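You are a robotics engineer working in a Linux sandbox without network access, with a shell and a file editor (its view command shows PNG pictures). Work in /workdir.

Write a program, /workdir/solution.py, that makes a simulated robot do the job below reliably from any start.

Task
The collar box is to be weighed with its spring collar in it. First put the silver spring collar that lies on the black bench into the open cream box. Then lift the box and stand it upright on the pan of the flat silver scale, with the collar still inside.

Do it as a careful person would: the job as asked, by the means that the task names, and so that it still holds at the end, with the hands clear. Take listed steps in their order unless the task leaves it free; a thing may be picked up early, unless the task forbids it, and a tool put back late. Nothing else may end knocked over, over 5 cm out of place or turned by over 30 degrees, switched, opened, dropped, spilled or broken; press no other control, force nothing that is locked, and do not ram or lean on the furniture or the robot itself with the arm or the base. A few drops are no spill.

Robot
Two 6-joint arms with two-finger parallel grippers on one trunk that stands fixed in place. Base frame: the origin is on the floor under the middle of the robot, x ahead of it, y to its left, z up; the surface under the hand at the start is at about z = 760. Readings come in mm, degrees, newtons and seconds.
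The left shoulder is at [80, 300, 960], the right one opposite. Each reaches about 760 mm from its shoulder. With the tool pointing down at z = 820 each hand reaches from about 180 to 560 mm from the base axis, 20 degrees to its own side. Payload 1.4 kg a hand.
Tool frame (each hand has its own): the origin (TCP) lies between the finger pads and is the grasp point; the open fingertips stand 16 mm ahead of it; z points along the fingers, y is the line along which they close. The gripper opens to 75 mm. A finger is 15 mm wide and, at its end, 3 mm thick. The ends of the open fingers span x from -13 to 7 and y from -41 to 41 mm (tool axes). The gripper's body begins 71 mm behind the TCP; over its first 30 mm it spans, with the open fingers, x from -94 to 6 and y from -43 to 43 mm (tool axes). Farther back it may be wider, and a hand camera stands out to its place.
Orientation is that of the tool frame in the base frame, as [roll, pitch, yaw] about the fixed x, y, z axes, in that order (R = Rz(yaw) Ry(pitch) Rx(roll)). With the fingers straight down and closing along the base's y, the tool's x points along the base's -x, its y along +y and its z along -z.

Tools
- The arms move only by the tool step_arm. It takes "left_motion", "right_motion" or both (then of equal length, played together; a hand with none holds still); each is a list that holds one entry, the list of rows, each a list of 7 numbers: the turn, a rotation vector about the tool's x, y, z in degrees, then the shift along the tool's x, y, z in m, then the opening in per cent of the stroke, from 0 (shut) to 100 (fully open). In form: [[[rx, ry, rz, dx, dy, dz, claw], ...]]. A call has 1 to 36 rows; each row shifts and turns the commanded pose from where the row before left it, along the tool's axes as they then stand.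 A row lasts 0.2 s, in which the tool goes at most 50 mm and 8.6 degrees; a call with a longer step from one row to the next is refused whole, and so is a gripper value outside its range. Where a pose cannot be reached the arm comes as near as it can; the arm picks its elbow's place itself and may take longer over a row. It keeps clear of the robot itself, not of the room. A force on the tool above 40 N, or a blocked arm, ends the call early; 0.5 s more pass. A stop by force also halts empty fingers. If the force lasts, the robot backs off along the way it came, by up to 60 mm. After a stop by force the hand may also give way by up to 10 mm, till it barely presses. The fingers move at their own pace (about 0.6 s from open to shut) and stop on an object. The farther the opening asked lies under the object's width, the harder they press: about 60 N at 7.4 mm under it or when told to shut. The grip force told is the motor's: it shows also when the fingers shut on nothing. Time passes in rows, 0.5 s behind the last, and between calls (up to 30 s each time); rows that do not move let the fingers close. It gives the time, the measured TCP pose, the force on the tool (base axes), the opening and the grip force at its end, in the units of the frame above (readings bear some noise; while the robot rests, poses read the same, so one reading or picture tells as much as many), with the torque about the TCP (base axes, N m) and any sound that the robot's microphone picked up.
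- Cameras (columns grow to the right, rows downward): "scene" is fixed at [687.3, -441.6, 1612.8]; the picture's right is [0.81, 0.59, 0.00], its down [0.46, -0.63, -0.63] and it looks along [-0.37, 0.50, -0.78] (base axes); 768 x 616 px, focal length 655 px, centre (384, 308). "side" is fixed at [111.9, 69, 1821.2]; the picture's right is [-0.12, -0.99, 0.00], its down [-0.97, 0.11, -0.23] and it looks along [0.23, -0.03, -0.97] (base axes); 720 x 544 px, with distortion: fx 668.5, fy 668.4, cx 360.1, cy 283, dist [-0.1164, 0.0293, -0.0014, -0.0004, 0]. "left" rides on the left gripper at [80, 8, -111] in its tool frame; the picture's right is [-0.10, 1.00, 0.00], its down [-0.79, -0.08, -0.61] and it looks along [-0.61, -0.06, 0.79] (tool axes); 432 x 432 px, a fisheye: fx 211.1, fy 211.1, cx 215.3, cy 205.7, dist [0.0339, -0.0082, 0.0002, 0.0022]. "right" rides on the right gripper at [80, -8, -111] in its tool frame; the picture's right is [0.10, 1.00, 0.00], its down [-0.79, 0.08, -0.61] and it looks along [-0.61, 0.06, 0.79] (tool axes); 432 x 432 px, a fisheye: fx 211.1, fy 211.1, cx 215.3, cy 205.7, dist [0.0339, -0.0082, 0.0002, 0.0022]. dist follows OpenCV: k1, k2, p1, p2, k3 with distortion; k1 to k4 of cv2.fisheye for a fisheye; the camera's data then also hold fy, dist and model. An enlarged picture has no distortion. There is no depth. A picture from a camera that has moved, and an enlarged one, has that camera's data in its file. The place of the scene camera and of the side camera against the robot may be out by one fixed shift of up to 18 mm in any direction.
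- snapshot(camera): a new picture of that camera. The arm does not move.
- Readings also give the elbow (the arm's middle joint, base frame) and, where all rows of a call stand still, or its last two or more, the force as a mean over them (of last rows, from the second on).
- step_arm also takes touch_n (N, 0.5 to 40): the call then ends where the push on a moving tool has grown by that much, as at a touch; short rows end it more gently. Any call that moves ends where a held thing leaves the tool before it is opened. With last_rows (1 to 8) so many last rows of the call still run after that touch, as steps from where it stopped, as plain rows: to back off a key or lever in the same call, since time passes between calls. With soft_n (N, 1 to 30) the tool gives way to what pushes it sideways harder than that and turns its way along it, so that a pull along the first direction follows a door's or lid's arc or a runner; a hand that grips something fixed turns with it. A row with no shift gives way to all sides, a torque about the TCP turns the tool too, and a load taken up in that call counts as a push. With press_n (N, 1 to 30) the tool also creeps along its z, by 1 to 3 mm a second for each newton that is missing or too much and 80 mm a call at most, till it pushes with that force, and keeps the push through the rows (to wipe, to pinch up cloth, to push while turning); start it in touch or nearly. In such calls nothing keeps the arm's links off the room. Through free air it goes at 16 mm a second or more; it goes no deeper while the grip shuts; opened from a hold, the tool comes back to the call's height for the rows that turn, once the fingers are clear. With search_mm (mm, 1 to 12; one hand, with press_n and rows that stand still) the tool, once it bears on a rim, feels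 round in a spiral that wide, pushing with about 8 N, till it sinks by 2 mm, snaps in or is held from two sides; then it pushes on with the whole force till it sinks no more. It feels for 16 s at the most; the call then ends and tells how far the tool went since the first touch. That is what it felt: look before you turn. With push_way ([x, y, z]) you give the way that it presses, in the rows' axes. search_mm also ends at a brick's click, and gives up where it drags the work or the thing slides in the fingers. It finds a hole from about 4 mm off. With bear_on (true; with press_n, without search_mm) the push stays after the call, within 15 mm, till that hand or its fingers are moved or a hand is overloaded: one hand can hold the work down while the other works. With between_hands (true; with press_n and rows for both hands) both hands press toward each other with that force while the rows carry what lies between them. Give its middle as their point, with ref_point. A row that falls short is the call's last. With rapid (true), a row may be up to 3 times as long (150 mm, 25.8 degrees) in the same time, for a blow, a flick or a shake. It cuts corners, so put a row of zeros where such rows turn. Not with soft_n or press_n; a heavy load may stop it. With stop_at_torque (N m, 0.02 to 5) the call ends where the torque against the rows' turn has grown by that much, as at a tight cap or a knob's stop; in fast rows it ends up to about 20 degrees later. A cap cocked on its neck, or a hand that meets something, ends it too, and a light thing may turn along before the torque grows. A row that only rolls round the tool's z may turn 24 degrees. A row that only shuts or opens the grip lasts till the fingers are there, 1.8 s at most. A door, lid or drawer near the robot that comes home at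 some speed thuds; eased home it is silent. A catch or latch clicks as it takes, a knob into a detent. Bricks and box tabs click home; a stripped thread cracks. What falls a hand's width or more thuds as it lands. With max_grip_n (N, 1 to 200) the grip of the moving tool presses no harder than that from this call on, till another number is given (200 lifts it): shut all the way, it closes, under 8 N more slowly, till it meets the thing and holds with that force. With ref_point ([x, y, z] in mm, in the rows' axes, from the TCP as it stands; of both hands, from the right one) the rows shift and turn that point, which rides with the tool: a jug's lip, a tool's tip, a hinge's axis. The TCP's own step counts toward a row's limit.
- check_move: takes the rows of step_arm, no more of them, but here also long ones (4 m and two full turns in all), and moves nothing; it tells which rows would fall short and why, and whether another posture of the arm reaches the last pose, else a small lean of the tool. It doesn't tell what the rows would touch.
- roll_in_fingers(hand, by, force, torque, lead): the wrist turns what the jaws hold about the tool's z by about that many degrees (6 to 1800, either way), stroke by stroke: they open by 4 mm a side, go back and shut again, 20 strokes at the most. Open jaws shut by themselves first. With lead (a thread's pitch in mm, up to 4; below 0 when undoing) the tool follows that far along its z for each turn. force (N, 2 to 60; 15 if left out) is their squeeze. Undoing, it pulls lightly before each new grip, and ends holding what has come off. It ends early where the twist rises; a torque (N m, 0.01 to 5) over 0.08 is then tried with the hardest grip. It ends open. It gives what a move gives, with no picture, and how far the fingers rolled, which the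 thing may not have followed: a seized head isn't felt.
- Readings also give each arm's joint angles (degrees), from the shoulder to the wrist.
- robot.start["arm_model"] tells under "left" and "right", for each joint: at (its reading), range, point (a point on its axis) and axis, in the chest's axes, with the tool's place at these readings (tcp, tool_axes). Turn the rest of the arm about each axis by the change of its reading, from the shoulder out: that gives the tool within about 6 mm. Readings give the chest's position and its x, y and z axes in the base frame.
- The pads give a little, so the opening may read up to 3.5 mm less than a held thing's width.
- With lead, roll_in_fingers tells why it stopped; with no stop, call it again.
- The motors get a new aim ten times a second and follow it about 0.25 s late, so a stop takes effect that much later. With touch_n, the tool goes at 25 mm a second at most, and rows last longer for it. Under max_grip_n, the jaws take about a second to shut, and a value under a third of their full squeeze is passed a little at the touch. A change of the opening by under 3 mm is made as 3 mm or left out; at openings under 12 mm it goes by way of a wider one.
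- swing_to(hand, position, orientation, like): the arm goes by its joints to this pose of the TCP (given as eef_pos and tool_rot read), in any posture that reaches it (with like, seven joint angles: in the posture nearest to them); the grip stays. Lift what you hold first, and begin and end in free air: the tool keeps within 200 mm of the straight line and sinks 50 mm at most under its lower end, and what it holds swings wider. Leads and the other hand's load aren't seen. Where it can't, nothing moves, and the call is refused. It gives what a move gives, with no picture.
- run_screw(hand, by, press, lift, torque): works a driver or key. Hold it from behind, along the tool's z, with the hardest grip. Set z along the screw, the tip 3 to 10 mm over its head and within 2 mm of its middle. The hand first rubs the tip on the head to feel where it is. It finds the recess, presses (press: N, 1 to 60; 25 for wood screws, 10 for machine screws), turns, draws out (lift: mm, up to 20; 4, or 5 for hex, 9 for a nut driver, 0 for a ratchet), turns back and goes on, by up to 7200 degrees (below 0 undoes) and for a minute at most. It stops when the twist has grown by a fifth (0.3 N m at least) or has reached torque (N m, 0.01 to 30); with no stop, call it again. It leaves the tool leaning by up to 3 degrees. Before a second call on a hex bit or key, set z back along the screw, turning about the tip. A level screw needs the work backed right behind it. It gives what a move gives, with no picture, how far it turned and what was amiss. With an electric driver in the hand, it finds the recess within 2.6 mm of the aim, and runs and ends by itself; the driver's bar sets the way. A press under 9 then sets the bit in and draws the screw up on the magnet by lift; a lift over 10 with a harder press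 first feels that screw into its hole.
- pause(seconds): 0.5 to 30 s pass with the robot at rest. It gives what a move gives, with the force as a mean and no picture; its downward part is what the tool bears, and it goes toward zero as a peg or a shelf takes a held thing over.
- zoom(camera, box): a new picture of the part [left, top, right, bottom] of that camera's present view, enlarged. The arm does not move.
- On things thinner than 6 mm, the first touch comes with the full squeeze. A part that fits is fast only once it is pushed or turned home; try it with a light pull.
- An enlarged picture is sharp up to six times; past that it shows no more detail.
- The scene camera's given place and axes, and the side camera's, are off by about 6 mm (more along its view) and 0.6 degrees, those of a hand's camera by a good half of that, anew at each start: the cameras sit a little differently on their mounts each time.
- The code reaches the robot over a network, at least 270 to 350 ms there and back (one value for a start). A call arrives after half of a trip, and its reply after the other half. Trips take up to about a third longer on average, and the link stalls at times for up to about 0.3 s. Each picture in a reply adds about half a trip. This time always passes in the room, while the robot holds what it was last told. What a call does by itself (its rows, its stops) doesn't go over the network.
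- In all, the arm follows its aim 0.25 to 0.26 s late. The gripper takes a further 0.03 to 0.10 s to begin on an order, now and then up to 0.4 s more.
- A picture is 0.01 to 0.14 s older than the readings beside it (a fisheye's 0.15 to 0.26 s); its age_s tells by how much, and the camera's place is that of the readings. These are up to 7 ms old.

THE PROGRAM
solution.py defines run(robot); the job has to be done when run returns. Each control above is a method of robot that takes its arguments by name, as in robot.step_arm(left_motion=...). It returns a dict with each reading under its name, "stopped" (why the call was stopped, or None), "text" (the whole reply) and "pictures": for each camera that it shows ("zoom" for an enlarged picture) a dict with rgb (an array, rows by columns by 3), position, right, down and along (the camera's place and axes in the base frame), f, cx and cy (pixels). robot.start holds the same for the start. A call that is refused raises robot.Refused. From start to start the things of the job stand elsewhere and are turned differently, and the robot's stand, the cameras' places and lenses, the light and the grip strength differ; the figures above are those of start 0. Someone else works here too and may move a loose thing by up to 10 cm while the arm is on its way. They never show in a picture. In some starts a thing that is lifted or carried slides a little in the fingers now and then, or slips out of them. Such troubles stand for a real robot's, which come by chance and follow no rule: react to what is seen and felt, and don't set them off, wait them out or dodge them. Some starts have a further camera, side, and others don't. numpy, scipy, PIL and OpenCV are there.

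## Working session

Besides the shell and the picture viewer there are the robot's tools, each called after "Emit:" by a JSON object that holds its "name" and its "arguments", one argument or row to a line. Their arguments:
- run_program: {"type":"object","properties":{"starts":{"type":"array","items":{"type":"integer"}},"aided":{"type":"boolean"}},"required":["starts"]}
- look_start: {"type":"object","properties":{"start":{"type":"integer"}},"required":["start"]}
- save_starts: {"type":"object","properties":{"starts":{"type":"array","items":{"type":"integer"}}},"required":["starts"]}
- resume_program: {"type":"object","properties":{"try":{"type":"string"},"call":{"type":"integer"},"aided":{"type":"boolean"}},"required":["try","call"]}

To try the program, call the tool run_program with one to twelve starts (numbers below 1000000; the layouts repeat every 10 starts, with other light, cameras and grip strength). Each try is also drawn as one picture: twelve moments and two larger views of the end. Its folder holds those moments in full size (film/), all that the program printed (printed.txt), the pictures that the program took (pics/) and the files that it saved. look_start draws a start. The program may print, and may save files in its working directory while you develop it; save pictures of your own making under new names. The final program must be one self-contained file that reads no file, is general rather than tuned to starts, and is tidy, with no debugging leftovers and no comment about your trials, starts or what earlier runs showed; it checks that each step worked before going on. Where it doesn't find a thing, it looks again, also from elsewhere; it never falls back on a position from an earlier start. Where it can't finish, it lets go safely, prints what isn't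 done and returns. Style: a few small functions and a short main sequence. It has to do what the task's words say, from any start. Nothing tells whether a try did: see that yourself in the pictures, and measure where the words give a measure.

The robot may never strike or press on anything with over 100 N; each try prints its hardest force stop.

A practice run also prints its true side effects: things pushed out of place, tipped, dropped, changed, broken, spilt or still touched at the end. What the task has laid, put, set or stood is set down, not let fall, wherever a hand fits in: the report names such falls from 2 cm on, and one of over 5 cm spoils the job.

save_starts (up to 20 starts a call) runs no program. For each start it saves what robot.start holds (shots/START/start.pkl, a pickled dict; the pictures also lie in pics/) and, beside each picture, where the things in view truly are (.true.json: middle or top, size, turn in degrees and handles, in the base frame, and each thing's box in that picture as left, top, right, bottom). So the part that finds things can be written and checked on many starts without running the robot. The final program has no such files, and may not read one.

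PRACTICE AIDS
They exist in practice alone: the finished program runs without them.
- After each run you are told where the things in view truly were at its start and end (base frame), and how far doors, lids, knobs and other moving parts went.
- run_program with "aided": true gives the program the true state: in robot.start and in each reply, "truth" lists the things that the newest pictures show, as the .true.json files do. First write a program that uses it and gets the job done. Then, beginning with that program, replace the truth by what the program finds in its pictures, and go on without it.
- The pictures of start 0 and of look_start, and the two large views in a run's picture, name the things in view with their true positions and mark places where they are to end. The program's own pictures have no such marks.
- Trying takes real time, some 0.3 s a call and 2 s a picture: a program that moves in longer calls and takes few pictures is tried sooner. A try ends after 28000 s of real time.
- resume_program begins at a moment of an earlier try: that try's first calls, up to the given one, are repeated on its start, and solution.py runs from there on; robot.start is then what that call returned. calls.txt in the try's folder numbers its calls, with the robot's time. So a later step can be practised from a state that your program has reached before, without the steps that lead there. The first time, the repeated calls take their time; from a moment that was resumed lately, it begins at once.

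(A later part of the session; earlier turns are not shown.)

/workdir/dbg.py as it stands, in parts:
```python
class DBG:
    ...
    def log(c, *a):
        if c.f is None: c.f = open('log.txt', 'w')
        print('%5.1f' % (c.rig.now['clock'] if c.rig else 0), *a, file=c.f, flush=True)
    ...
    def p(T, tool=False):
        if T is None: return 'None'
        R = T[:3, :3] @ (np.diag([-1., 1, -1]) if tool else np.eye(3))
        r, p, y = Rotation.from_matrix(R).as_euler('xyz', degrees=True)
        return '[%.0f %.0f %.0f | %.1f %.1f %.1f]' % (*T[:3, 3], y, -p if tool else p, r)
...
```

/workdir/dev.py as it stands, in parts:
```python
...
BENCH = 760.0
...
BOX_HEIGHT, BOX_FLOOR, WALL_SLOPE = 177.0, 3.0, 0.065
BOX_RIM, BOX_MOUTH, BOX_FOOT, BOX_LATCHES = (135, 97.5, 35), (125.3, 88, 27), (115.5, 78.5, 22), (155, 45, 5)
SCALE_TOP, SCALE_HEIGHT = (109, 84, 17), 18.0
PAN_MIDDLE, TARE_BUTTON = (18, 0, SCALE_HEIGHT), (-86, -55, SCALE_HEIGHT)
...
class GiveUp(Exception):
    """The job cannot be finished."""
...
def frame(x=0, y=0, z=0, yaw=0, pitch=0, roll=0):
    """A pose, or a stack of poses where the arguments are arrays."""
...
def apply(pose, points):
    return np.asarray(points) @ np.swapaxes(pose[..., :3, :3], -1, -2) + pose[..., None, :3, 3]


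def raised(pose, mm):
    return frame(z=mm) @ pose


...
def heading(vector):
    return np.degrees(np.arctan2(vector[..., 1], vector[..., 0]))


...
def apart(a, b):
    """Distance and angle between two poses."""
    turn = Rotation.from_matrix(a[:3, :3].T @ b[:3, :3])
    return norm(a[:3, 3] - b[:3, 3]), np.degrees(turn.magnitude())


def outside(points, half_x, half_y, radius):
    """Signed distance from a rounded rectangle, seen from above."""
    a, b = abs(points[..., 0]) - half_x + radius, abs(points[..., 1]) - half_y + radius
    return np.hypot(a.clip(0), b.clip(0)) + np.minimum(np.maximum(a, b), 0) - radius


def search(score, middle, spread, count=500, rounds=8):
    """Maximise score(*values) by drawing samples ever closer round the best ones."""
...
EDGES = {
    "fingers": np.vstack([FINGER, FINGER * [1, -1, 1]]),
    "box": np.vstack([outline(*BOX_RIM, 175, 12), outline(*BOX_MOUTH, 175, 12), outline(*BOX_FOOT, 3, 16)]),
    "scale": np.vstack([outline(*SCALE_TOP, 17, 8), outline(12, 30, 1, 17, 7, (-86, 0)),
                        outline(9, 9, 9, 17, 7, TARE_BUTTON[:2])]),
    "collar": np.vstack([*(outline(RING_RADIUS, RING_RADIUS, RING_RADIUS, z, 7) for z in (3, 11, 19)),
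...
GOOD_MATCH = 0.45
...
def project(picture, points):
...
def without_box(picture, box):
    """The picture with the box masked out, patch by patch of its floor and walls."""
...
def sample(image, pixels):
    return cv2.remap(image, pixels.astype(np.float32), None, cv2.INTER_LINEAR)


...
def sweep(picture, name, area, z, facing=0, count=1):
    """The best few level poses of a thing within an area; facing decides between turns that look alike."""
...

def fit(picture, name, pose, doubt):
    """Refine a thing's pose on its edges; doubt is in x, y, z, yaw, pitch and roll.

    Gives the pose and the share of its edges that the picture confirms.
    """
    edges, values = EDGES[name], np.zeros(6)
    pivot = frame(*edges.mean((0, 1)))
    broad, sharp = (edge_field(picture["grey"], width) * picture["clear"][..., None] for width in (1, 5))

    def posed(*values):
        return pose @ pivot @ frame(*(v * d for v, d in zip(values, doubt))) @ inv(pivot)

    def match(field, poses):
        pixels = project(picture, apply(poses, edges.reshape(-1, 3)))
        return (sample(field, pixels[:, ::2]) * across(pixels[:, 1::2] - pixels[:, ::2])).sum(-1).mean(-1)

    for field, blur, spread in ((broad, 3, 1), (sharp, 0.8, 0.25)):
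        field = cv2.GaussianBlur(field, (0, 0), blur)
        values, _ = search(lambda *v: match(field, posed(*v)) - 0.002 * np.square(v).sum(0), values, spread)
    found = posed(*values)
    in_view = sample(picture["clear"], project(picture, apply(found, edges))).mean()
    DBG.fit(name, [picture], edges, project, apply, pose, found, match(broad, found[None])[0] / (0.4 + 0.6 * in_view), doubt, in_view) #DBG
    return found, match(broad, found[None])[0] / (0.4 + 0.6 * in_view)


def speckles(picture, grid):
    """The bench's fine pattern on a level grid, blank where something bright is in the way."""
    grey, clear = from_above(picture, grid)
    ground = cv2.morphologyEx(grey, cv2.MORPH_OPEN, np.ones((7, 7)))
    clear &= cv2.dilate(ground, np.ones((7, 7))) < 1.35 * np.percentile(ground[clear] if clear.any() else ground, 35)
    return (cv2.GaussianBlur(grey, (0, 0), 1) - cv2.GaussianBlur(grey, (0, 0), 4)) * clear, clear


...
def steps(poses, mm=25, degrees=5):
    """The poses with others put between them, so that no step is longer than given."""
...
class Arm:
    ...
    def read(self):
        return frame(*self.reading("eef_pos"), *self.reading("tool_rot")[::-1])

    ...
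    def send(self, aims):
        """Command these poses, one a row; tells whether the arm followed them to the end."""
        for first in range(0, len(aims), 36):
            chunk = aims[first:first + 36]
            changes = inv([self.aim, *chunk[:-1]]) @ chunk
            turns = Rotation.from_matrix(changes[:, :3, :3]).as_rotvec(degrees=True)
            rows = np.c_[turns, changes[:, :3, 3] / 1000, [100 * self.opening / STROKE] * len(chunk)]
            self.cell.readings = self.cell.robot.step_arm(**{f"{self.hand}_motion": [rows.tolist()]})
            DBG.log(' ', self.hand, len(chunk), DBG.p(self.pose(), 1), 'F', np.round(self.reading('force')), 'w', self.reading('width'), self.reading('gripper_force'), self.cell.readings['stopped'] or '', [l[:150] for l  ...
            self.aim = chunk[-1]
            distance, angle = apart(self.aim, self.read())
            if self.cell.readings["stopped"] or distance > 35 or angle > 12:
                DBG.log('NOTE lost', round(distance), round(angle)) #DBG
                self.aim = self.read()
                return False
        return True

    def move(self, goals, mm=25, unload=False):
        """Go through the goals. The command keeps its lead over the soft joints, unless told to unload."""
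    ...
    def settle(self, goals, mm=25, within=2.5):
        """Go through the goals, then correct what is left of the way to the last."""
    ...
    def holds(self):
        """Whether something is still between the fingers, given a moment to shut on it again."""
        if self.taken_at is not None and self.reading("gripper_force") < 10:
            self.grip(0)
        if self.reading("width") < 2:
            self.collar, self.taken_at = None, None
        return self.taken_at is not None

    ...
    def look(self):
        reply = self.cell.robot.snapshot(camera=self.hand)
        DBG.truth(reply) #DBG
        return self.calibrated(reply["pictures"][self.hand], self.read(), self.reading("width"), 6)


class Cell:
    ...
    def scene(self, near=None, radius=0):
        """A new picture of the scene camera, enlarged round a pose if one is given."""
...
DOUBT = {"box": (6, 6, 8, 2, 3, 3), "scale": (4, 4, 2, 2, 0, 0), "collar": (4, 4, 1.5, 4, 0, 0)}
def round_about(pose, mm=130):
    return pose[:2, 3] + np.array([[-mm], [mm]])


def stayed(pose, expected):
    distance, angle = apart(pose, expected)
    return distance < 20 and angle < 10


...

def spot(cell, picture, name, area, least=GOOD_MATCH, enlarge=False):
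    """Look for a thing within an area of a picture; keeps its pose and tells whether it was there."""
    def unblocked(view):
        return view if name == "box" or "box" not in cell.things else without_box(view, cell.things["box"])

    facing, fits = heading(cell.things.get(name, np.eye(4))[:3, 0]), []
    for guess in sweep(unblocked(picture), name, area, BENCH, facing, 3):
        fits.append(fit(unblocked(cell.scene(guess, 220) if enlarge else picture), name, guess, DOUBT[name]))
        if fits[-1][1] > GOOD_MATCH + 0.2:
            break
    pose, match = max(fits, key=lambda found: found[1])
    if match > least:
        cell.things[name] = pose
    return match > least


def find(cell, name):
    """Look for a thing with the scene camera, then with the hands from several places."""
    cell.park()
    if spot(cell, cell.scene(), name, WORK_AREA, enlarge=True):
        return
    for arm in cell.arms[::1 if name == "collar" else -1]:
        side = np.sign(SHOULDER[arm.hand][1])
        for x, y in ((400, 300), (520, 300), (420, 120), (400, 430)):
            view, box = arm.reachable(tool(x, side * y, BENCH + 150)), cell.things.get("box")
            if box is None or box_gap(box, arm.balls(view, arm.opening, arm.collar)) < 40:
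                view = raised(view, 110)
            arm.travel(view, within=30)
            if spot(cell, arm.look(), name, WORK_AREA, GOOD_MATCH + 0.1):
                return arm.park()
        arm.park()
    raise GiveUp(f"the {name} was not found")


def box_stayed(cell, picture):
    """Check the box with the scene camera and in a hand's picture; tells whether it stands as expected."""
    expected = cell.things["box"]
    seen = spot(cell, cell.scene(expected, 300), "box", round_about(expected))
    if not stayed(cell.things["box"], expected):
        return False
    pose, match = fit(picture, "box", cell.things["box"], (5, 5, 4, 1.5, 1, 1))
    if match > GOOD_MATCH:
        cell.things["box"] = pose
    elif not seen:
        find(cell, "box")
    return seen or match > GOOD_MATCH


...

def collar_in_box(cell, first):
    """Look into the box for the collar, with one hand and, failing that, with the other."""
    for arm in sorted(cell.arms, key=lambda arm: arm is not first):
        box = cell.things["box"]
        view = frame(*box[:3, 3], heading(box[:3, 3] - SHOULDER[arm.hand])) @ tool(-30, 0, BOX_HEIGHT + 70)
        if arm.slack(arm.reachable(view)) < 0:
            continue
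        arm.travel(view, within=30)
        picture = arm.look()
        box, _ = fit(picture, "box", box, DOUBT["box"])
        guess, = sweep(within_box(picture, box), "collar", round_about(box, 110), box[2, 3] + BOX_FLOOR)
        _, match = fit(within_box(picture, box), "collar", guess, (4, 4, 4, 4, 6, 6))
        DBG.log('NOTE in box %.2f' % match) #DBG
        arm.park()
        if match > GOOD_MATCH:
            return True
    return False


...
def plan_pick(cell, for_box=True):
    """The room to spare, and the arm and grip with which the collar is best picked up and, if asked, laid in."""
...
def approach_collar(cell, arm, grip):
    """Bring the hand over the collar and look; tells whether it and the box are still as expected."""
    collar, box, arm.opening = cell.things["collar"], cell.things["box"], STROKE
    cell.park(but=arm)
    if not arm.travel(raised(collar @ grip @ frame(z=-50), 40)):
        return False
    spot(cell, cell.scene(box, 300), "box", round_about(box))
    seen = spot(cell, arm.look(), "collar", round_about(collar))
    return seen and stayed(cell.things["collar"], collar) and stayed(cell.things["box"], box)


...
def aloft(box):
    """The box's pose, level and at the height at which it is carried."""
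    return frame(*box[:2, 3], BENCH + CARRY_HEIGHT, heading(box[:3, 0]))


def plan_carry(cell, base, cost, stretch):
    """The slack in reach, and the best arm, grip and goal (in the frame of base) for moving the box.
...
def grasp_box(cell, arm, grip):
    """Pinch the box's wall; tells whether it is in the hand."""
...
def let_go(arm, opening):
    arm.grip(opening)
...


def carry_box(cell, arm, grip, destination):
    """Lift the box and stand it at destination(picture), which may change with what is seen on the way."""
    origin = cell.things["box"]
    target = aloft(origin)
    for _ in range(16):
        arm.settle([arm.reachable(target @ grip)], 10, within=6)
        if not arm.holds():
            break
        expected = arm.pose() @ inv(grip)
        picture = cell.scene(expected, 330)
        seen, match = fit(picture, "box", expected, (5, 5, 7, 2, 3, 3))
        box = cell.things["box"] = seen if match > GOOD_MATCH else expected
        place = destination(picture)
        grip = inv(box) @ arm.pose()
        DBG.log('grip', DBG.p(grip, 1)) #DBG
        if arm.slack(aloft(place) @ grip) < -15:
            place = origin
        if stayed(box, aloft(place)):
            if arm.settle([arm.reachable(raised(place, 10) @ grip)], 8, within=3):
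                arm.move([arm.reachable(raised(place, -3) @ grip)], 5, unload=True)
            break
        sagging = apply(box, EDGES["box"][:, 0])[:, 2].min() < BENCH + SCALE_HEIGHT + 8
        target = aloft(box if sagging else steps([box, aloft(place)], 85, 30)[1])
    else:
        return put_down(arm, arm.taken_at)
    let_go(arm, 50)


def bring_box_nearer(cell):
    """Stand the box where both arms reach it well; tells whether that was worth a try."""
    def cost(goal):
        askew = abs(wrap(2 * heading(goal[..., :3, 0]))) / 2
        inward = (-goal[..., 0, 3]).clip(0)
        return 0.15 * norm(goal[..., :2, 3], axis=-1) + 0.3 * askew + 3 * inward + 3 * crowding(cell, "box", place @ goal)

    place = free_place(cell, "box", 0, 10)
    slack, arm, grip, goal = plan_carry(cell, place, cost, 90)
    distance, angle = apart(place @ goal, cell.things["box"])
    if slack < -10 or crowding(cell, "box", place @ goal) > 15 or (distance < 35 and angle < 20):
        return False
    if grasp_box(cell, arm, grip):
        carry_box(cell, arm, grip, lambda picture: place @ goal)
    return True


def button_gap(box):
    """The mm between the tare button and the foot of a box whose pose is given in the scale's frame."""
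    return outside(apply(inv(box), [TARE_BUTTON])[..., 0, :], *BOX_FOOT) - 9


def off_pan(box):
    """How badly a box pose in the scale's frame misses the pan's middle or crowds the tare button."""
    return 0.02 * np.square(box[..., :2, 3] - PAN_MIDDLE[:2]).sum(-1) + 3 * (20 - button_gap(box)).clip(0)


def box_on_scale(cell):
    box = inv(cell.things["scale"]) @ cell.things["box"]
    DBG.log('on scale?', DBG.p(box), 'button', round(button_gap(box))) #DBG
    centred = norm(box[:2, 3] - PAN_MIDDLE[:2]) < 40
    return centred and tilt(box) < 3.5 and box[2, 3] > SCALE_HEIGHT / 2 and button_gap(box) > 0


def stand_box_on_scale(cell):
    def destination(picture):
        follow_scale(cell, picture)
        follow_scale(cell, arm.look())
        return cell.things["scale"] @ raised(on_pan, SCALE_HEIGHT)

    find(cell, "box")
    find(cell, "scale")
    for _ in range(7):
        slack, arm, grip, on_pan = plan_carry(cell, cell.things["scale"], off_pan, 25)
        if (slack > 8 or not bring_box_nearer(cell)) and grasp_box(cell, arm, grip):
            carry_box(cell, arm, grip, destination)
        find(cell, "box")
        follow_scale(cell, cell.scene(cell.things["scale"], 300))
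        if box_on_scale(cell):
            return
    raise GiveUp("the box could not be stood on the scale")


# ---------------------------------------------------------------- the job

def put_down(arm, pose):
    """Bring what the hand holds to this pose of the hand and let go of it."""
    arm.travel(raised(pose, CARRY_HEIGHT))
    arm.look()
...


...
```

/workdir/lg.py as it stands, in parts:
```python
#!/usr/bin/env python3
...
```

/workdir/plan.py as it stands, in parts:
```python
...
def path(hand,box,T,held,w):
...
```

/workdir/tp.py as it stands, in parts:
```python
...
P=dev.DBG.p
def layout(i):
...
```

View /workdir/runs/010_start101/film.png

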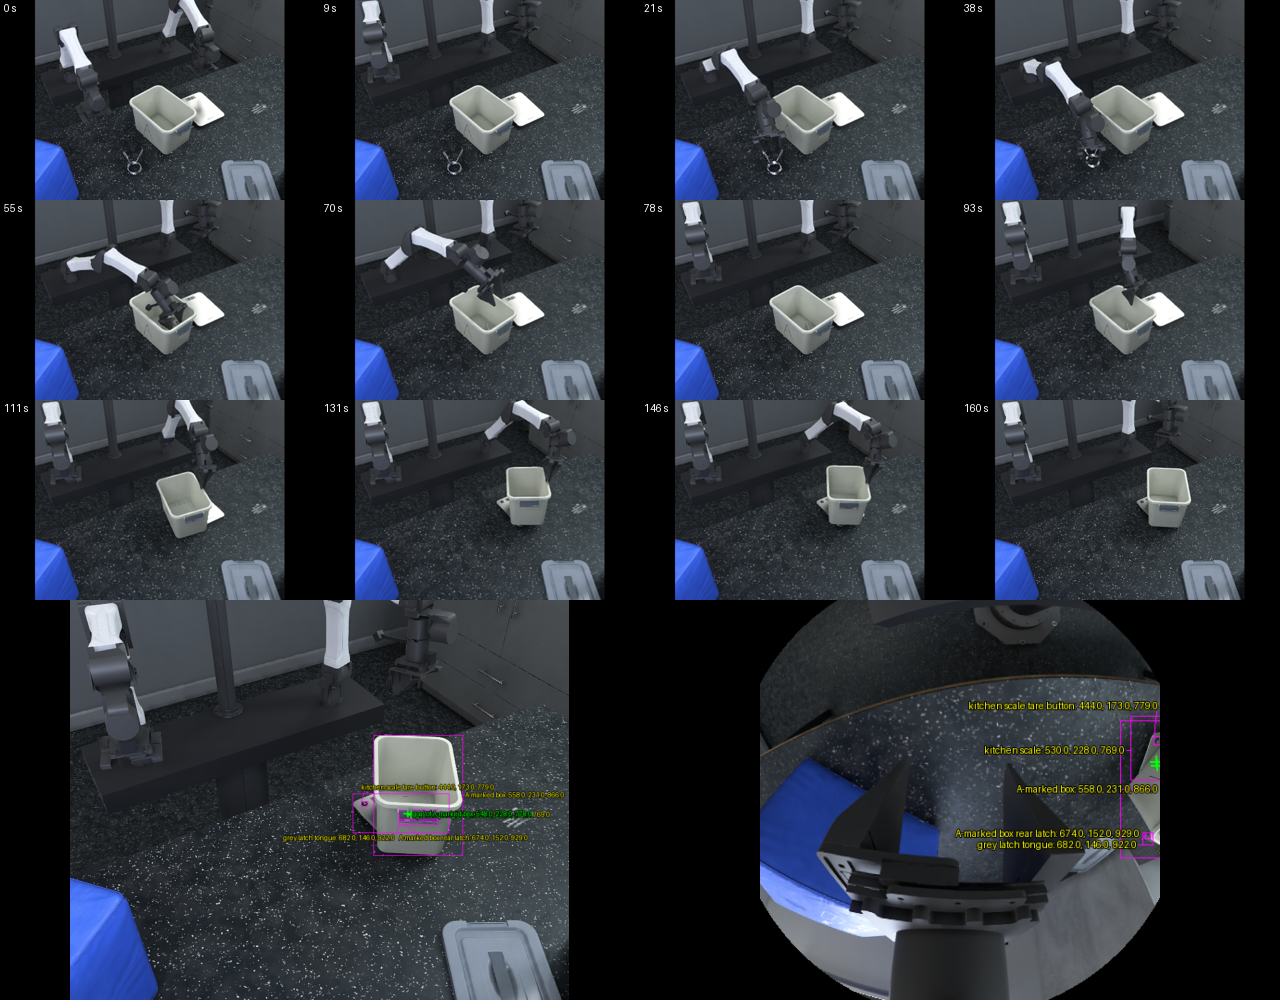

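```bash
cd /workdir && ./lg.py 010_start101 88 152 | grep -v " reg " | cut -c1-170; echo; ./lg.py 010_start107 112 128 | grep -v " reg "| cut -c1-170; echo; ./lg.py 010_start105 89 111 | cut -c1-170
```

```text
 88.4 left 1 [531 46 994 | 15 38.9 -8.7] F [-2 2 1] w 50 0.1
 88.4 fit 16 box [556 -37 760 | 10.2 0 0] -> [566 -40 767 | 10.2 -0.5 -0.9] 0.81 zoom vis 0.96
 88.4 fit 17 box [566 -40 767 | 10.2 -0.5 -0.9] -> [568 -36 756 | 10.1 -0.8 -0.3] 0.72 hand vis 0.69
 88.4 to [533 50 905 | 14.4 39.5 -7.2]
 93.6 left 1 [533 50 904 | 14.5 39.6 -7.5] F [1 -1 1] w 50 0
 95.5 left 3 [534 50 902 | 14.4 39.6 -7.4] F [-5 2 0] w 9.2 57.9
 95.5 to [536 50 949 | 14.1 38.7 -6.8]
 99.9 left 1 [537 49 944 | 13.4 38.4 -6.4] F [-3 1 -5] w 9 57.7
 99.9 NOTE lost 37 7
 99.9 fit 18 box [567 -39 794 | 9.4 0.4 -0] -> [564 -37 803 | 9.8 0.4 1] 0.77 zoom vis 0.89
 99.9 fit 19 scale [525 218 758 | -0.3 0 0] -> [524 219 758 | -0.3 0 0] 0.72 zoom vis 0.56
 99.9 fit 20 scale [525 218 758 | -0.3 0 0] -> [526 217 759 | -0.6 0 0] 0.67 hand vis 0.46
 99.9 grip [-13 92 138 | 4.1 38.7 -7.3]
 99.9 to [548 119 938 | 3 38.7 -7.6]
103.8 left 7 [554 115 940 | 6.2 40.7 -10.3] F [4 -2 -3] w 11.9 58.2
105.9 left 1 [549 118 944 | 2.4 39.1 -7.4] F [-10 4 -6] w 10.4 58.4
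105.9 fit 21 box [560 26 807 | -1.9 -0.5 -0.1] -> [550 22 787 | -2.4 0.2 -1.1] 0.76 zoom vis 0.91
105.9 fit 22 scale [525 218 758 | -0.3 0 0] -> [524 219 757 | -0.3 0 0] 0.60 zoom vis 0.40
105.9 fit 23 scale [525 218 758 | -0.3 0 0] -> [528 217 758 | -0.1 0 0] 0.60 hand vis 0.39
105.9 grip [-3 93 161 | 3 39.5 -5.3]
105.9 to [567 179 961 | -9.8 39.7 -5.6]
111.9 left 1 [568 177 967 | -10.5 40.8 -5.8] F [-4 0 -2] w 9.9 58.7
111.9 fit 24 box [552 84 807 | -13.8 -1.3 -0.3] -> [547 102 784 | -14.3 1 6.3] 0.81 zoom vis 0.90
111.9 fit 25 scale [525 218 758 | -0.3 0 0] -> [525 218 758 | -0.2 0 0] 0.37 zoom vis 0.20
111.9 fit 26 scale [533 220 760 | 1.1 0 0] -> [527 216 760 | -0.2 0 0] 0.37 zoom vis 0.20
111.9 fit 27 scale [557 196 760 | -89.6 0 0] -> [551 192 760 | -90.3 0 0] 0.34 zoom vis 0.28
111.9 fit 28 scale [530 253 760 | 1.1 0 0] -> [527 256 761 | -0.5 0 0] 0.22 zoom vis 0.35
111.9 fit 29 scale [525 218 758 | -0.3 0 0] -> [527 217 759 | -0 0 0] 0.34 hand vis 0.20
111.9 fit 30 scale [530 217 760 | 1.1 0 0] -> [527 216 759 | 0.3 0 0] 0.35 hand vis 0.20
111.9 fit 31 scale [620 88 760 | -14.9 0 0] -> [619 87 760 | -15.4 0 0] 0.06 hand vis 0.18
111.9 fit 32 scale [602 196 760 | -84.3 0 0] -> [603 193 759 | -85.2 0 0] 0.15 hand vis 0.46
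111.9 grip [-0 96 176 | 8.6 41.3 -14.1]
111.9 to [571 194 976 | -5.6 41.5 -14.4]
118.5 left 1 [570 195 971 | -5.3 40.9 -15] F [5 -1 -1] w 9.9 57.9
118.5 fit 33 box [544 100 796 | -14.5 0.3 -0.7] -> [541 104 792 | -15 0.7 -0.3] 0.79 zoom vis 0.93
118.5 fit 34 scale [525 218 758 | -0.3 0 0] -> [525 218 758 | -0.4 0 0] 0.33 zoom vis 0.18
118.5 fit 35 scale [530 220 760 | 1.1 0 0] -> [526 217 760 | -0.2 0 0] 0.33 zoom vis 0.18
118.5 fit 36 scale [566 193 760 | -84.3 0 0] -> [554 190 761 | -88.3 0 0] 0.32 zoom vis 0.22
118.5 fit 37 scale [533 253 760 | 1.1 0 0] -> [528 255 761 | -0.7 0 0] 0.23 zoom vis 0.26
118.5 fit 38 scale [525 218 758 | -0.3 0 0] -> [528 217 758 | 0.4 0 0] 0.35 hand vis 0.21
118.5 fit 39 scale [527 214 760 | 1.1 0 0] -> [527 216 759 | 0.7 0 0] 0.35 hand vis 0.21
118.5 fit 40 scale [653 211 760 | -6.9 0 0] -> [654 211 761 | -4.7 0 0] 0.11 hand vis 0.57
118.5 fit 41 scale [554 193 760 | -89.6 0 0] -> [552 192 759 | -89.6 0 0] 0.33 hand vis 0.30
118.5 grip [2 97 179 | 8.9 41.4 -14.1]
118.5 to [585 249 979 | -15.4 41.6 -14.3]
124.4 left 1 [585 248 979 | -16.2 41.9 -14.1] F [-10 -2 -7] w 9.9 58.3
124.4 fit 42 box [544 161 800 | -25.1 -0.4 0.1] -> [544 161 799 | -25.4 -0.5 0.5] 0.80 zoom vis 0.92
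124.4 fit 43 scale [525 218 758 | -0.3 0 0] -> [526 218 758 | 0.2 0 0] 0.21 zoom vis 0.10
124.4 fit 44 scale [536 214 760 | 3.7 0 0] -> [530 212 761 | 2.8 0 0] 0.22 zoom vis 0.10
124.4 fit 45 scale [569 139 760 | 25.1 0 0] -> [565 142 761 | 24.1 0 0] 0.13 zoom vis 0.54
124.4 fit 46 scale [551 184 760 | 19.7 0 0] -> [552 187 762 | 19.3 0 0] 0.21 zoom vis 0.30
124.4 fit 47 scale [525 218 758 | -0.3 0 0] -> [528 218 758 | -0.4 0 0] 0.23 hand vis 0.14
124.4 fit 48 scale [536 205 760 | 9.1 0 0] -> [534 207 759 | 7.4 0 0] 0.21 hand vis 0.14
124.4 fit 49 scale [479 316 760 | -14.9 0 0] -> [476 317 759 | -14.8 0 0] 0.01 hand vis 0.07
124.4 fit 50 scale [650 184 760 | -30.9 0 0] -> [651 184 760 | -30.7 0 0] 0.06 hand vis 0.39
124.4 grip [2 95 179 | 8.8 41.3 -14.2]
124.4 to [600 298 981 | -27.7 46.9 -10.5]
129.5 left 6 [601 297 982 | -27.2 47.3 -10.4] F [-14 -4 -8] w 9.9 58.3
129.5 fit 51 box [568 218 798 | -33.5 -5.6 3.4] -> [570 216 798 | -34.1 -5.8 3.4] 0.80 zoom vis 0.90
129.5 fit 52 scale [525 218 758 | -0.3 0 0] -> [524 218 758 | -0.5 0 0] 0.44 zoom vis 0.28
129.5 fit 53 scale [530 211 760 | -4.3 0 0] -> [527 214 761 | -2 0 0] 0.45 zoom vis 0.28
129.5 fit 54 scale [500 238 760 | 89.1 0 0] -> [502 241 760 | 89.2 0 0] 0.29 zoom vis 0.26
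129.5 fit 55 scale [524 178 760 | 6.4 0 0] -> [526 175 759 | 7.4 0 0] 0.14 zoom vis 0.60
129.5 fit 56 scale [525 218 758 | -0.3 0 0] -> [527 218 758 | -1.1 0 0] 0.09 hand vis 0.06
129.5 fit 57 scale [641 346 760 | -6.9 0 0] -> [639 347 760 | -7.4 0 0] 0.14 hand vis 0.30
129.5 fit 58 scale [515 346 760 | -22.9 0 0] -> [513 345 760 | -23.6 0 0] 0.03 hand vis 0.08
129.5 fit 59 scale [578 325 760 | 9.1 0 0] -> [577 326 759 | 10 0 0] 0.10 hand vis 0.18
129.5 grip [-1 94 180 | 8.8 40.9 -13.8]
129.5 to [623 293 983 | -30.8 50.8 -6.4]
134 left 3 [621 295 986 | -29.7 50.8 -7.5] F [7 3 0] w 9.7 58
134 fit 60 box [603 215 800 | -34.4 -9.3 5.5] -> [593 220 801 | -35.3 -6.1 4.5] 0.78 zoom vis 0.87
134 fit 61 scale [525 218 758 | -0.3 0 0] -> [524 218 758 | -1.2 0 0] 0.52 zoom vis 0.34
134 fit 62 scale [527 211 760 | -4.3 0 0] -> [526 216 760 | -1.5 0 0] 0.52 zoom vis 0.34
134 fit 63 scale [500 238 760 | 89.1 0 0] -> [502 242 760 | 89.3 0 0] 0.30 zoom vis 0.35
134 fit 64 scale [446 217 760 | 3.7 0 0] -> [447 217 759 | 0.8 0 0] 0.21 zoom vis 0.59
134 fit 65 scale [525 218 758 | -0.3 0 0] -> [525 218 758 | -0.3 0 0] 0.00 hand vis 0.00
134 fit 66 scale [578 346 760 | 65.1 0 0] -> [580 346 760 | 64.4 0 0] 0.04 hand vis 0.11
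134 fit 67 scale [545 343 760 | -28.3 0 0] -> [546 343 760 | -27.9 0 0] 0.03 hand vis 0.07
134 fit 68 scale [632 340 760 | -4.3 0 0] -> [635 341 762 | -3.9 0 0] 0.09 hand vis 0.19
134 grip [-2 93 180 | 9.6 44.1 -13]
134 to [596 299 981 | -24.6 45.2 -12.5]
140.8 left 1 [595 300 980 | -24.8 46 -12.2] F [4 1 -5] w 9.7 58.5
140.8 fit 69 box [551 220 799 | -33.9 -1.8 0.8] -> [550 222 798 | -34.4 -1.5 1.3] 0.79 zoom vis 0.89
140.8 fit 70 scale [525 218 758 | -0.3 0 0] -> [525 217 759 | -0.6 0 0] 0.46 zoom vis 0.30
140.8 fit 71 scale [530 214 760 | -1.6 0 0] -> [527 216 761 | -0.6 0 0] 0.46 zoom vis 0.30
140.8 fit 72 scale [524 178 760 | 6.4 0 0] -> [526 174 759 | 7.5 0 0] 0.17 zoom vis 0.61
140.8 fit 73 scale [419 211 760 | 1.1 0 0] -> [416 214 761 | 1.1 0 0] 0.18 zoom vis 0.60
140.8 fit 74 scale [525 218 758 | -0.3 0 0] -> [526 218 758 | -1.3 0 0] 0.10 hand vis 0.05
140.8 fit 75 scale [641 346 760 | -6.9 0 0] -> [639 347 759 | -7.6 0 0] 0.14 hand vis 0.30
140.8 fit 76 scale [650 202 760 | -14.9 0 0] -> [650 203 760 | -14.5 0 0] 0.05 hand vis 0.23
140.8 fit 77 scale [653 235 760 | 59.7 0 0] -> [650 235 759 | 60 0 0] 0.04 hand vis 0.26
140.8 grip [0 93 180 | 10.3 44.4 -13.6]
140.8 to [598 298 967 | -23.5 44.6 -13.8]
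149.1 left 4 [609 294 962 | -22.4 50.1 -13.8] F [12 5 2] w 9.7 57.4
150.8 left 3 [610 290 965 | -21.1 50.8 -16] F [4 1 0] w 49.7 0

114.4 left 8 [526 62 947 | -26.7 39.9 7.9] F [7 -4 -1] w 9.3 51.2
114.4 fit 33 box [570 141 798 | -21.8 0.5 -0.9] -> [566 137 798 | -21.3 0.8 -1.8] 0.73 zoom vis 0.83
114.4 fit 34 scale [597 270 762 | -0 0 0] -> [596 271 762 | 0.6 0 0] 0.42 zoom vis 0.24
114.4 fit 35 scale [596 275 760 | -1.3 0 0] -> [595 274 759 | 0.4 0 0] 0.42 zoom vis 0.24
114.4 fit 36 scale [629 251 760 | -86.7 0 0] -> [621 248 759 | -89.4 0 0] 0.35 zoom vis 0.34
114.4 fit 37 scale [599 236 760 | 6.7 0 0] -> [598 238 762 | 2.4 0 0] 0.24 zoom vis 0.23
114.4 fit 38 scale [597 270 762 | -0 0 0] -> [597 270 762 | -0 0 0] 0.00 hand vis 0.00
114.4 fit 39 scale [470 146 760 | 33.3 0 0] -> [470 147 760 | 33.9 0 0] 0.02 hand vis 0.06
114.4 fit 40 scale [503 140 760 | 17.3 0 0] -> [503 139 760 | 17.5 0 0] 0.01 hand vis 0.06
114.4 fit 41 scale [539 143 760 | 12 0 0] -> [541 144 760 | 13 0 0] 0.02 hand vis 0.05
114.4 grip [-14 -90 148 | -5.8 40.3 9.6]
114.4 to [534 133 948 | -35.4 40.3 9.6]
119.9 left 8 [532 132 947 | -34.2 40.2 7.7] F [4 -2 -5] w 9.3 51.7
119.9 NOTE lost 36 7
119.9 fit 42 box [586 201 797 | -29.6 0.3 -1.4] -> [583 199 795 | -28.9 0.2 -2.2] 0.71 zoom vis 0.80
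119.9 fit 43 scale [597 270 762 | -0 0 0] -> [597 269 762 | 0.9 0 0] 0.30 zoom vis 0.15
119.9 fit 44 scale [602 272 760 | 1.3 0 0] -> [596 270 760 | 1.6 0 0] 0.30 zoom vis 0.16
119.9 fit 45 scale [605 203 760 | 9.3 0 0] -> [603 204 760 | 9.2 0 0] 0.22 zoom vis 0.39
119.9 fit 46 scale [626 248 760 | -86.7 0 0] -> [622 246 760 | -87.9 0 0] 0.30 zoom vis 0.25
119.9 fit 47 scale [597 270 762 | -0 0 0] -> [597 270 762 | -0 0 0] 0.00 hand vis 0.00
119.9 fit 48 scale [467 227 760 | 36 0 0] -> [468 219 761 | 36.9 0 0] 0.06 hand vis 0.07
119.9 fit 49 scale [506 179 760 | 30.7 0 0] -> [501 180 760 | 30.3 0 0] 0.06 hand vis 0.18
119.9 fit 50 scale [494 146 760 | 25.3 0 0] -> [492 144 760 | 24.5 0 0] 0.07 hand vis 0.22
119.9 grip [-13 -90 150 | -6 40.1 9.6]
119.9 to [550 208 950 | -43.9 40 9.6]
125.8 left 9 [547 208 951 | -42.5 40.5 8.5] F [-1 -1 -6] w 9.3 50.6
125.8 fit 51 box [611 269 799 | -37.2 -0.4 -0.9] -> [609 267 799 | -36.4 -0.5 -1.7] 0.70 zoom vis 0.80
125.8 fit 52 scale [597 270 762 | -0 0 0] -> [598 269 763 | -0.8 0 0] 0.45 zoom vis 0.32
125.8 fit 53 scale [599 266 760 | -4 0 0] -> [597 270 762 | -0.9 0 0] 0.45 zoom vis 0.32
125.8 fit 54 scale [590 209 760 | -9.3 0 0] -> [594 207 759 | -8.5 0 0] 0.12 zoom vis 0.66
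125.8 fit 55 scale [572 287 760 | 84 0 0] -> [577 293 761 | 85 0 0] 0.27 zoom vis 0.23
125.8 reg: few 4 23 23
125.8 fit 56 scale [597 270 762 | -0 0 0] -> [599 275 761 | -1.9 0 0] 0.08 hand vis 0.03
125.8 fit 57 scale [530 260 760 | 22.7 0 0] -> [532 265 759 | 22.7 0 0] 0.04 hand vis 0.17
125.8 fit 58 scale [581 155 760 | 20 0 0] -> [581 155 760 | 21.7 0 0] 0.03 hand vis 0.52
125.8 fit 59 scale [503 167 760 | 38.7 0 0] -> [503 165 761 | 39.6 0 0] 0.06 hand vis 0.42
125.8 grip [-13 -89 149 | -7.5 39.8 10.6]
125.8 to [551 209 940 | -45.4 39.8 10.6]

 89.5 right 6 [595 -316 832 | -104.3 18.8 5] F [12 1 -1] w 60.1 53.1
 89.5 reg [-0.1 0.1 -0.7 -0 0.1 0.1] 258 257
 89.5 fit 18 collar [595 -319 812 | 72.5 -0.8 -2.1] -> [594 -322 806 | 72.2 1.3 -0.1] 0.66 hand vis 0.88
 89.5 NOTE held [-3 0 -6 | -0.3 2.2 2.1] 0.66
 89.5 drop plan 15.9 [30 3 -1 16 4] [16 18 19 22 25 30 30 30 30 30 30]
 89.5 to [554 -38 1038 | 10.6 42.8 5.9]
100.3 right 1 [554 -37 1038 | 10.6 43.3 6.1] F [8 5 3] w 60.1 53.1
100.3 reg [-1.1 -2 -0 -0.7 0.1 -0.7] 56 56
100.3 fit 19 collar [569 -36 1017 | -173.3 25.6 -1.9] -> [565 -37 1017 | -174 25 -0.8] 0.71 hand vis 0.88
100.3 NOTE held [4 0 2 | -0.6 -0.6 1.4] 0.71
100.3 fit 20 box [517 -45 760 | 12.3 0 0] -> [514 -43 758 | 9.3 -0.4 -0.6] 0.64 zoom vis 0.52
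100.3 fit 21 box [485 -41 760 | 6.3 0 0] -> [503 -46 767 | 9.9 2.5 -0.6] 0.64 zoom vis 0.53
100.3 fit 22 box [513 -13 760 | 9.3 0 0] -> [515 -8 770 | 9.1 -3.1 11.4] 0.65 zoom vis 0.54
100.3 drop plan 15.6 [30 1 -1 16 3] [16 18 20 22 26 30 30 30 30 30]
100.3 to [530 -34 1024 | 9.5 33.2 18.6]
105.7 right 1 [530 -33 1024 | 9.4 33.2 19] F [-1 -1 -3] w 60.1 53
105.7 reg [-0.9 0.8 -0.1 -0.1 -0.1 0.1] 53 53
105.7 fit 23 collar [536 -25 1003 | -170.5 14.8 -12] -> [538 -24 1003 | -170.7 15.4 -13.6] 0.72 hand vis 0.88
105.7 NOTE held [-1 -0 -1 | -0.1 0.7 -1.5] 0.72
105.7 fit 24 box [513 -42 760 | 6.1 0 0] -> [514 -42 757 | 9.3 -0.5 -0.5] 0.66 zoom vis 0.53
105.7 drop plan 15.8 [31 2 -1 17 4] [16 17 19 23 25 30 30 30 30 30 30]
105.7 to [559 -37 1036 | 11.2 44.2 4.3]
110.7 right 1 [560 -36 1033 | 10.8 44.3 4.7] F [7 4 2] w 60.1 53.2
110.7 reg [0.2 -0.4 -0.4 0 0.1 -0.1] 52 52
110.7 fit 25 collar [574 -32 1012 | -174 26.8 -2] -> [573 -33 1013 | -173.8 26.5 -0.7] 0.70 hand vis 0.88
110.7 NOTE held [0 0 1 | 0.2 -0.3 1.2] 0.70
110.7 fit 26 box [516 -44 760 | 12.3 0 0] -> [515 -42 758 | 9.2 -0.7 -0.5] 0.65 zoom vis 0.52
110.7 fit 27 box [515 -42 758 | 9.2 -0.7 -0.5] -> [512 -39 763 | 9.2 -0.3 0.3] 0.59 hand vis 0.53
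110.7 to [560 -33 966 | 11.9 36 2]
```

```bash
cd /workdir && cat > t/agree.py <<'E'
import re,glob,numpy as np
from collections import Counter
good=[];bad=[]
for d in sorted(glob.glob('runs/00[89]_*')+glob.glob('runs/01*')):
    F=[]
    for l in open(d+'/log.txt'):
        m=re.search(r'fit (\d+) scale \[(.*?)\] -> \[(.*?)\] (\S+) (\w+) vis (\S+)',l)
        if m: F.append((int(m[1]),*[np.array(m[k].replace('|','').split(),float) for k in (2,3)],float(m[4]),m[5],float(m[6])))
    if not F: continue
    best=max(F,key=lambda f:f[3])[2]
    for n,a,b,m,c,v in F:
        dist=np.hypot(*(b-best)[:2]); dy=abs((b[3]-best[3]+180)%360-180); hoped=v/(.4+.6*v)
        if dist<10 and dy<5: good.append((m/max(hoped,1e-3),hoped,m,c,d,n,dist))
        elif dist>20 and dy<35: bad.append((m,m/max(hoped,1e-3),c,d,n,dist,dy))
for c in('zoom','hand'):
  for lo,hi in((.1,.25),(.25,.45),(.45,.7),(.7,1.1)):
    g=[x for x in good if x[3]==c and lo<x[1]<=hi]
    if g: print(c,lo,hi,len(g),np.round(np.percentile([x[0] for x in g],[0,2,10,50]),2),'dist',np.round(np.percentile([x[6] for x in g],[50,90,100]),1),min(g)[4:6])
for b in sorted(bad)[::-1][:12]: print([round(x,2) if isinstance(x,float) else x for x in b])
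E
python3 t/agree.py
```

```text
zoom 0.1 0.25 15 [0.73 0.78 0.91 0.95] dist [1.  6.1 9.5] ('runs/008_start2', 43)
zoom 0.25 0.45 72 [0.8  0.81 0.87 0.94] dist [1.4 4.5 9.2] ('runs/009_start20', 83)
zoom 0.45 0.7 74 [0.74 0.74 0.83 0.9 ] dist [1.  3.1 7.6] ('runs/008_start10', 67)
zoom 0.7 1.1 71 [0.72 0.73 0.83 0.89] dist [1.  5.  7.6] ('runs/010_start100', 41)
hand 0.1 0.25 16 [0.52 0.55 0.65 0.82] dist [2.2 7.4 9.9] ('runs/009_start18', 46)
hand 0.25 0.45 31 [0.79 0.79 0.83 0.88] dist [2.8 4.2 9.2] ('runs/008_start10', 62)
hand 0.45 0.7 44 [0.67 0.67 0.7  0.93] dist [2.2 4.  7.3] ('runs/009_start11', 48)
hand 0.7 1.1 42 [0.69 0.69 0.72 0.88] dist [1.  3.1 7.3] ('runs/009_start24', 42)
[0.34, 0.56, 'zoom', 'runs/010_start102', 44, np.float64(38.05), np.float64(2.1)]
[0.34, 0.34, 'zoom', 'runs/010_start100', 31, np.float64(169.07), np.float64(0.3)]
[0.33, 0.97, 'hand', 'runs/008_start10', 56, np.float64(118.81), np.float64(22.8)]
[0.33, 0.75, 'zoom', 'runs/009_start35', 56, np.float64(20.02), np.float64(1.6)]
[0.33, 0.48, 'hand', 'runs/009_start18', 32, np.float64(642.15), np.float64(7.1)]
[0.31, 0.35, 'hand', 'runs/009_start18', 34, np.float64(688.08), np.float64(12.1)]
[0.3, 0.38, 'zoom', 'runs/008_start19', 60, np.float64(44.01), np.float64(1.5)]
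[0.29, 0.75, 'zoom', 'runs/010_start105', 44, np.float64(31.06), np.float64(3.6)]
[0.29, 0.47, 'zoom', 'runs/010_start102', 38, np.float64(38.01), np.float64(1.5)]
[0.28, 0.83, 'zoom', 'runs/008_start19', 40, np.float64(27.0), np.float64(0.0)]
[0.28, 0.65, 'hand', 'runs/010_start108', 58, np.float64(25.5), np.float64(14.7)]
[0.28, 0.43, 'zoom', 'runs/009_start18', 70, np.float64(33.24), np.float64(4.4)]
```

```bash
cd /workdir && python3 - <<'E'
s=open('dev.py').read()
def sub(a,b,new):
    global s
    i=s.index(a); j=s.index(b,i); s=s[:i]+new+s[j:]
def rep(a,b):
    global s
    assert s.count(a)==1,(a,s.count(a)); s=s.replace(a,b)
sub('''            distance, angle = apart(self.aim, self.read())''','''                DBG.log('NOTE lost''','''            distance, angle = apart(self.aim, self.read())
            fell_short = "out of reach" in self.cell.readings["text"] and (distance > 35 or angle > 12)
            if self.cell.readings["stopped"] or fell_short:
''')
rep('''def fit(picture, name, pose, doubt):
''','''def in_view(picture, name, pose):
    """The share of a thing's edges that lies in the usable part of a picture."""
    return sample(picture["clear"], project(picture, apply(pose, EDGES[name]))).mean()


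def fit(picture, name, pose, doubt):
''')
rep("Gives the pose and the share of its edges that the picture confirms.","Gives the pose and its match: the share of its edges that the picture confirms, with hidden ones counting less.")
sub("    in_view = sample(picture","def speckles(",'''    DBG.fit(name, [picture], edges, project, apply, pose, found, match(broad, found[None])[0] / (0.4 + 0.6 * in_view(picture, name, found)), doubt, in_view(picture, name, found)) #DBG
    return found, match(broad, found[None])[0] / (0.4 + 0.6 * in_view(picture, name, found))


''')
sub("def spot(cell","def find(cell",'''def unblocked(cell, picture, name):
    return picture if name == "box" or "box" not in cell.things else without_box(picture, cell.things["box"])


def spot(cell, picture, name, area, least=GOOD_MATCH, enlarge=False):
    """Look for a thing within an area of a picture; keeps its pose and tells whether it was there."""
    facing, fits = cell.things.get(name, np.eye(4))[:3, 0], []
    for guess in sweep(unblocked(cell, picture, name), name, area, BENCH, heading(facing), 3):
        view = cell.scene(guess, 220) if enlarge else picture
        fits.append(fit(unblocked(cell, view, name), name, guess, DOUBT[name]))
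        if fits[-1][1] > GOOD_MATCH + 0.2:
            break
    pose, match = max(fits, key=lambda found: found[1] + 0.05 * found[0][:3, 0] @ facing)
    if match > least:
        cell.things[name] = pose
    return match > least


def follow(cell, picture, name):
    """Correct a thing's pose if a picture clearly shows it elsewhere. Gives 1 for seen, 0 for hidden, -1 for gone."""
    known, view = cell.things[name], unblocked(cell, picture, name)
    pose, match = fit(view, name, known, DOUBT[name])
    share = in_view(view, name, pose)
    agreement = match * (0.4 + 0.6 * share) / max(share, 0.01)
    verdict = 0 if share < 0.12 else 1 if agreement > 0.55 else -1
    if match > GOOD_MATCH and apart(pose, known)[0] > 6:
        cell.things[name] = pose
    least = max(match + 0.15, 0.35 if verdict < 0 else GOOD_MATCH)
    if (verdict < 1 or agreement < 0.75) and spot(cell, picture, name, round_about(known), least):
        DBG.log('NOTE followed', name, DBG.p(inv(known) @ cell.things[name])) #DBG
        return 1
    DBG.log('NOTE gone' if verdict < 0 else 'follow', name, verdict, '%.2f' % agreement) #DBG
    return verdict


''')
sub("def box_stayed(","def collar_in_box(",'''def box_stayed(cell, picture):
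    """Check the box with the scene camera and in a hand's picture; tells whether it stands as expected."""
    expected = cell.things["box"]
    if follow(cell, cell.scene(expected, 300), "box") + follow(cell, picture, "box") < 0:
        find(cell, "box")
        return False
    pose, match = fit(picture, "box", cell.things["box"], (5, 5, 4, 1.5, 1, 1))
    if match > GOOD_MATCH:
        cell.things["box"] = pose
    return stayed(cell.things["box"], expected)


''')
rep('''    spot(cell, cell.scene(box, 300), "box", round_about(box))
''','''    follow(cell, cell.scene(box, 300), "box")
''')
sub("def carry_box(","def bring_box_nearer(",'''def button_gap(box):
    """The mm between the tare button and the foot of a box whose pose is given in the scale's frame."""
    return outside(apply(inv(box), [TARE_BUTTON])[..., 0, :], *BOX_FOOT) - 9


def next_stop(cell, arm, grip, place):
    """The carried box's pose one leg nearer to a place: round the tare button, as far as the arm reaches."""
    box, scale = cell.things["box"], cell.things["scale"]
    if apply(box, EDGES["box"][:, 0])[:, 2].min() < BENCH + SCALE_HEIGHT + 8:
        return aloft(box)
    stops = scale @ frame(x=np.arange(0, 80, 4)) @ inv(scale) @ aloft(steps([box, aloft(place)], 75, 30)[1])
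    gaps = button_gap(inv(scale) @ stops).clip(max=10)
    return stops[np.argmax(gaps + 3 * (arm.slack(stops @ grip) - 12).clip(max=0) * (np.arange(len(stops)) > 0))]


def carry_box(cell, arm, grip, destination):
    """Lift the box and stand it at destination(picture); it goes back if that is lost or the hold has got poor."""
    origin = cell.things["box"]
    target, back = aloft(origin), False
    for _ in range(20):
        arm.settle([target @ grip], 10, within=6)
        if not arm.holds():
            return let_go(arm, 50)
        expected = arm.pose() @ inv(grip)
        picture = cell.scene(expected, 330)
        seen, match = fit(picture, "box", expected, (5, 5, 7, 2, 3, 3))
        box = cell.things["box"] = seen if match > GOOD_MATCH else expected
        grip, place = inv(box) @ arm.pose(), origin if back else destination(picture)
        DBG.log('grip', DBG.p(grip, 1)) #DBG
        if (place is None or arm.slack(aloft(place) @ grip) < -15
                or (grip[2, 3] > BOX_HEIGHT - 12 and apart(box, origin)[0] < apart(box, place)[0])):
            DBG.log('NOTE back', DBG.p(grip, 1)) #DBG
            place, back = origin, True
        if stayed(box, aloft(place)):
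            if arm.settle([raised(place, 10) @ grip], 8, within=3):
                arm.move([raised(place, -3) @ grip], 5, unload=True)
            return let_go(arm, 50)
        target = next_stop(cell, arm, grip, place)
    put_down(arm, origin @ grip)


''')
sub('''def button_gap(box):
    """The mm between the tare button and the foot of a box whose pose is given in the scale's frame."""
    return outside(apply(inv(box), [TARE_BUTTON])[..., 0, :], *BOX_FOOT) - 9


def off_pan''',"(box):\n    \"\"\"How badly","def off_pan")
sub("def stand_box_on_scale(","# ---------------------------------------------------------------- the job",'''def stand_box_on_scale(cell):
    def destination(picture):
        if follow(cell, picture, "scale") + follow(cell, arm.look(), "scale") >= 0:
            return cell.things["scale"] @ raised(on_pan, SCALE_HEIGHT)
        return None

    for _ in range(8):
        find(cell, "box")
        if "scale" not in cell.things or follow(cell, cell.scene(cell.things["scale"], 300), "scale") < 0:
            find(cell, "scale")
        if box_on_scale(cell):
            return
        slack, arm, grip, on_pan = plan_carry(cell, cell.things["scale"], off_pan, 25)
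        if slack < 8 and bring_box_nearer(cell):
            continue
        if slack < -15:
            raise GiveUp("no arm can carry the box to the scale")
        if grasp_box(cell, arm, grip):
            carry_box(cell, arm, grip, destination)
    raise GiveUp("the box could not be stood on the scale")


''')
open('dev.py','w').write(s)
E
grep -n "def button_gap\|def off_pan\|follow_scale" dev.py
cat > t/btn.py <<'E'
import sys; sys.path.insert(0,'.')
from tp import *
dev.find=lambda *a:0
for i in range(10):
    cell=layout(i);T=cell.things
    if plan_pick(cell)[0]<8: bring_box_nearer(cell)
    del T['collar']
    s,arm,grip,on=plan_carry(cell,T['scale'],off_pan,25); place=T['scale']@raised(on,18); b0=aloft(T['box'])
    def over(W):
        W=steps(W,3,1.5); g=button_gap(inv(T['scale'])@W); d=np.r_[0,norm(np.diff(W[:,:2,3],axis=0),axis=1)]
        return '%3d/%3d (%3d, slack %3d)'%(d[g<-4].sum(),d.sum(),g.min(),arm.slack(W@grip).min())
    W=[b0]; T['box']=b0
    while not stayed(T['box'],aloft(place)) and len(W)<12:
        T['box']=next_stop(cell,arm,grip,place); W.append(T['box'])
    print(i,arm.hand[0],P(on),'straight',over([b0,aloft(place)]),'new',over(W),len(W)-1,np.round(button_gap(inv(T['scale'])@np.array(W))))
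E
python3 t/btn.py
```

```text
949:def button_gap(box):
1007:def off_pan(box):
0 l [19 1 0 | 143.4 0.0 0.0] straight  53/239 (-25, slack  73) new   0/255 ( -2, slack  73) 4 [109.  45.  16.  10.  20.]
1 l [22 5 0 | -32.3 0.0 0.0] straight  74/260 (-28, slack  29) new  20/272 ( -7, slack  29) 4 [132.  52.  10.  11.  21.]
2 l [19 0 0 | -87.6 0.0 0.0] straight  35/247 ( -5, slack  36) new   0/250 (  6, slack  36) 4 [94. 44. 11. 10. 20.]
3 l [19 3 0 | -35.5 0.0 0.0] straight 133/229 (-38, slack  25) new  14/260 ( -5, slack  11) 4 [86. 16. 12.  9. 21.]
4 l [19 1 0 | -38.8 0.0 0.0] straight  65/212 (-28, slack  15) new   0/233 (  4, slack  15) 4 [73. 11. 12. 12. 22.]
5 l [22 1 0 | 89.7 0.0 0.0] straight  53/234 ( -7, slack  14) new   0/240 (  8, slack  14) 4 [80. 31. 12. 13. 20.]
6 l [19 2 0 | 143.5 0.0 0.0] straight 137/257 (-46, slack  30) new  29/307 ( -9, slack  14) 5 [104.  36.  12.  13.   9.  21.]
7 l [19 1 0 | -36.5 0.0 0.0] straight 146/269 (-46, slack  10) new  20/318 ( -6, slack  10) 5 [109.  33.  13.  13.  10.  20.]
8 r [19 1 0 | 143.6 0.0 0.0] straight 131/238 (-37, slack  74) new   0/270 ( -2, slack  74) 4 [102.  28.  11.  13.  20.]
9 l [20 0 0 | 92.5 0.0 0.0] straight 103/246 (-15, slack  18) new   0/255 (  7, slack  18) 4 [76. 21. 11. 13. 20.]
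```

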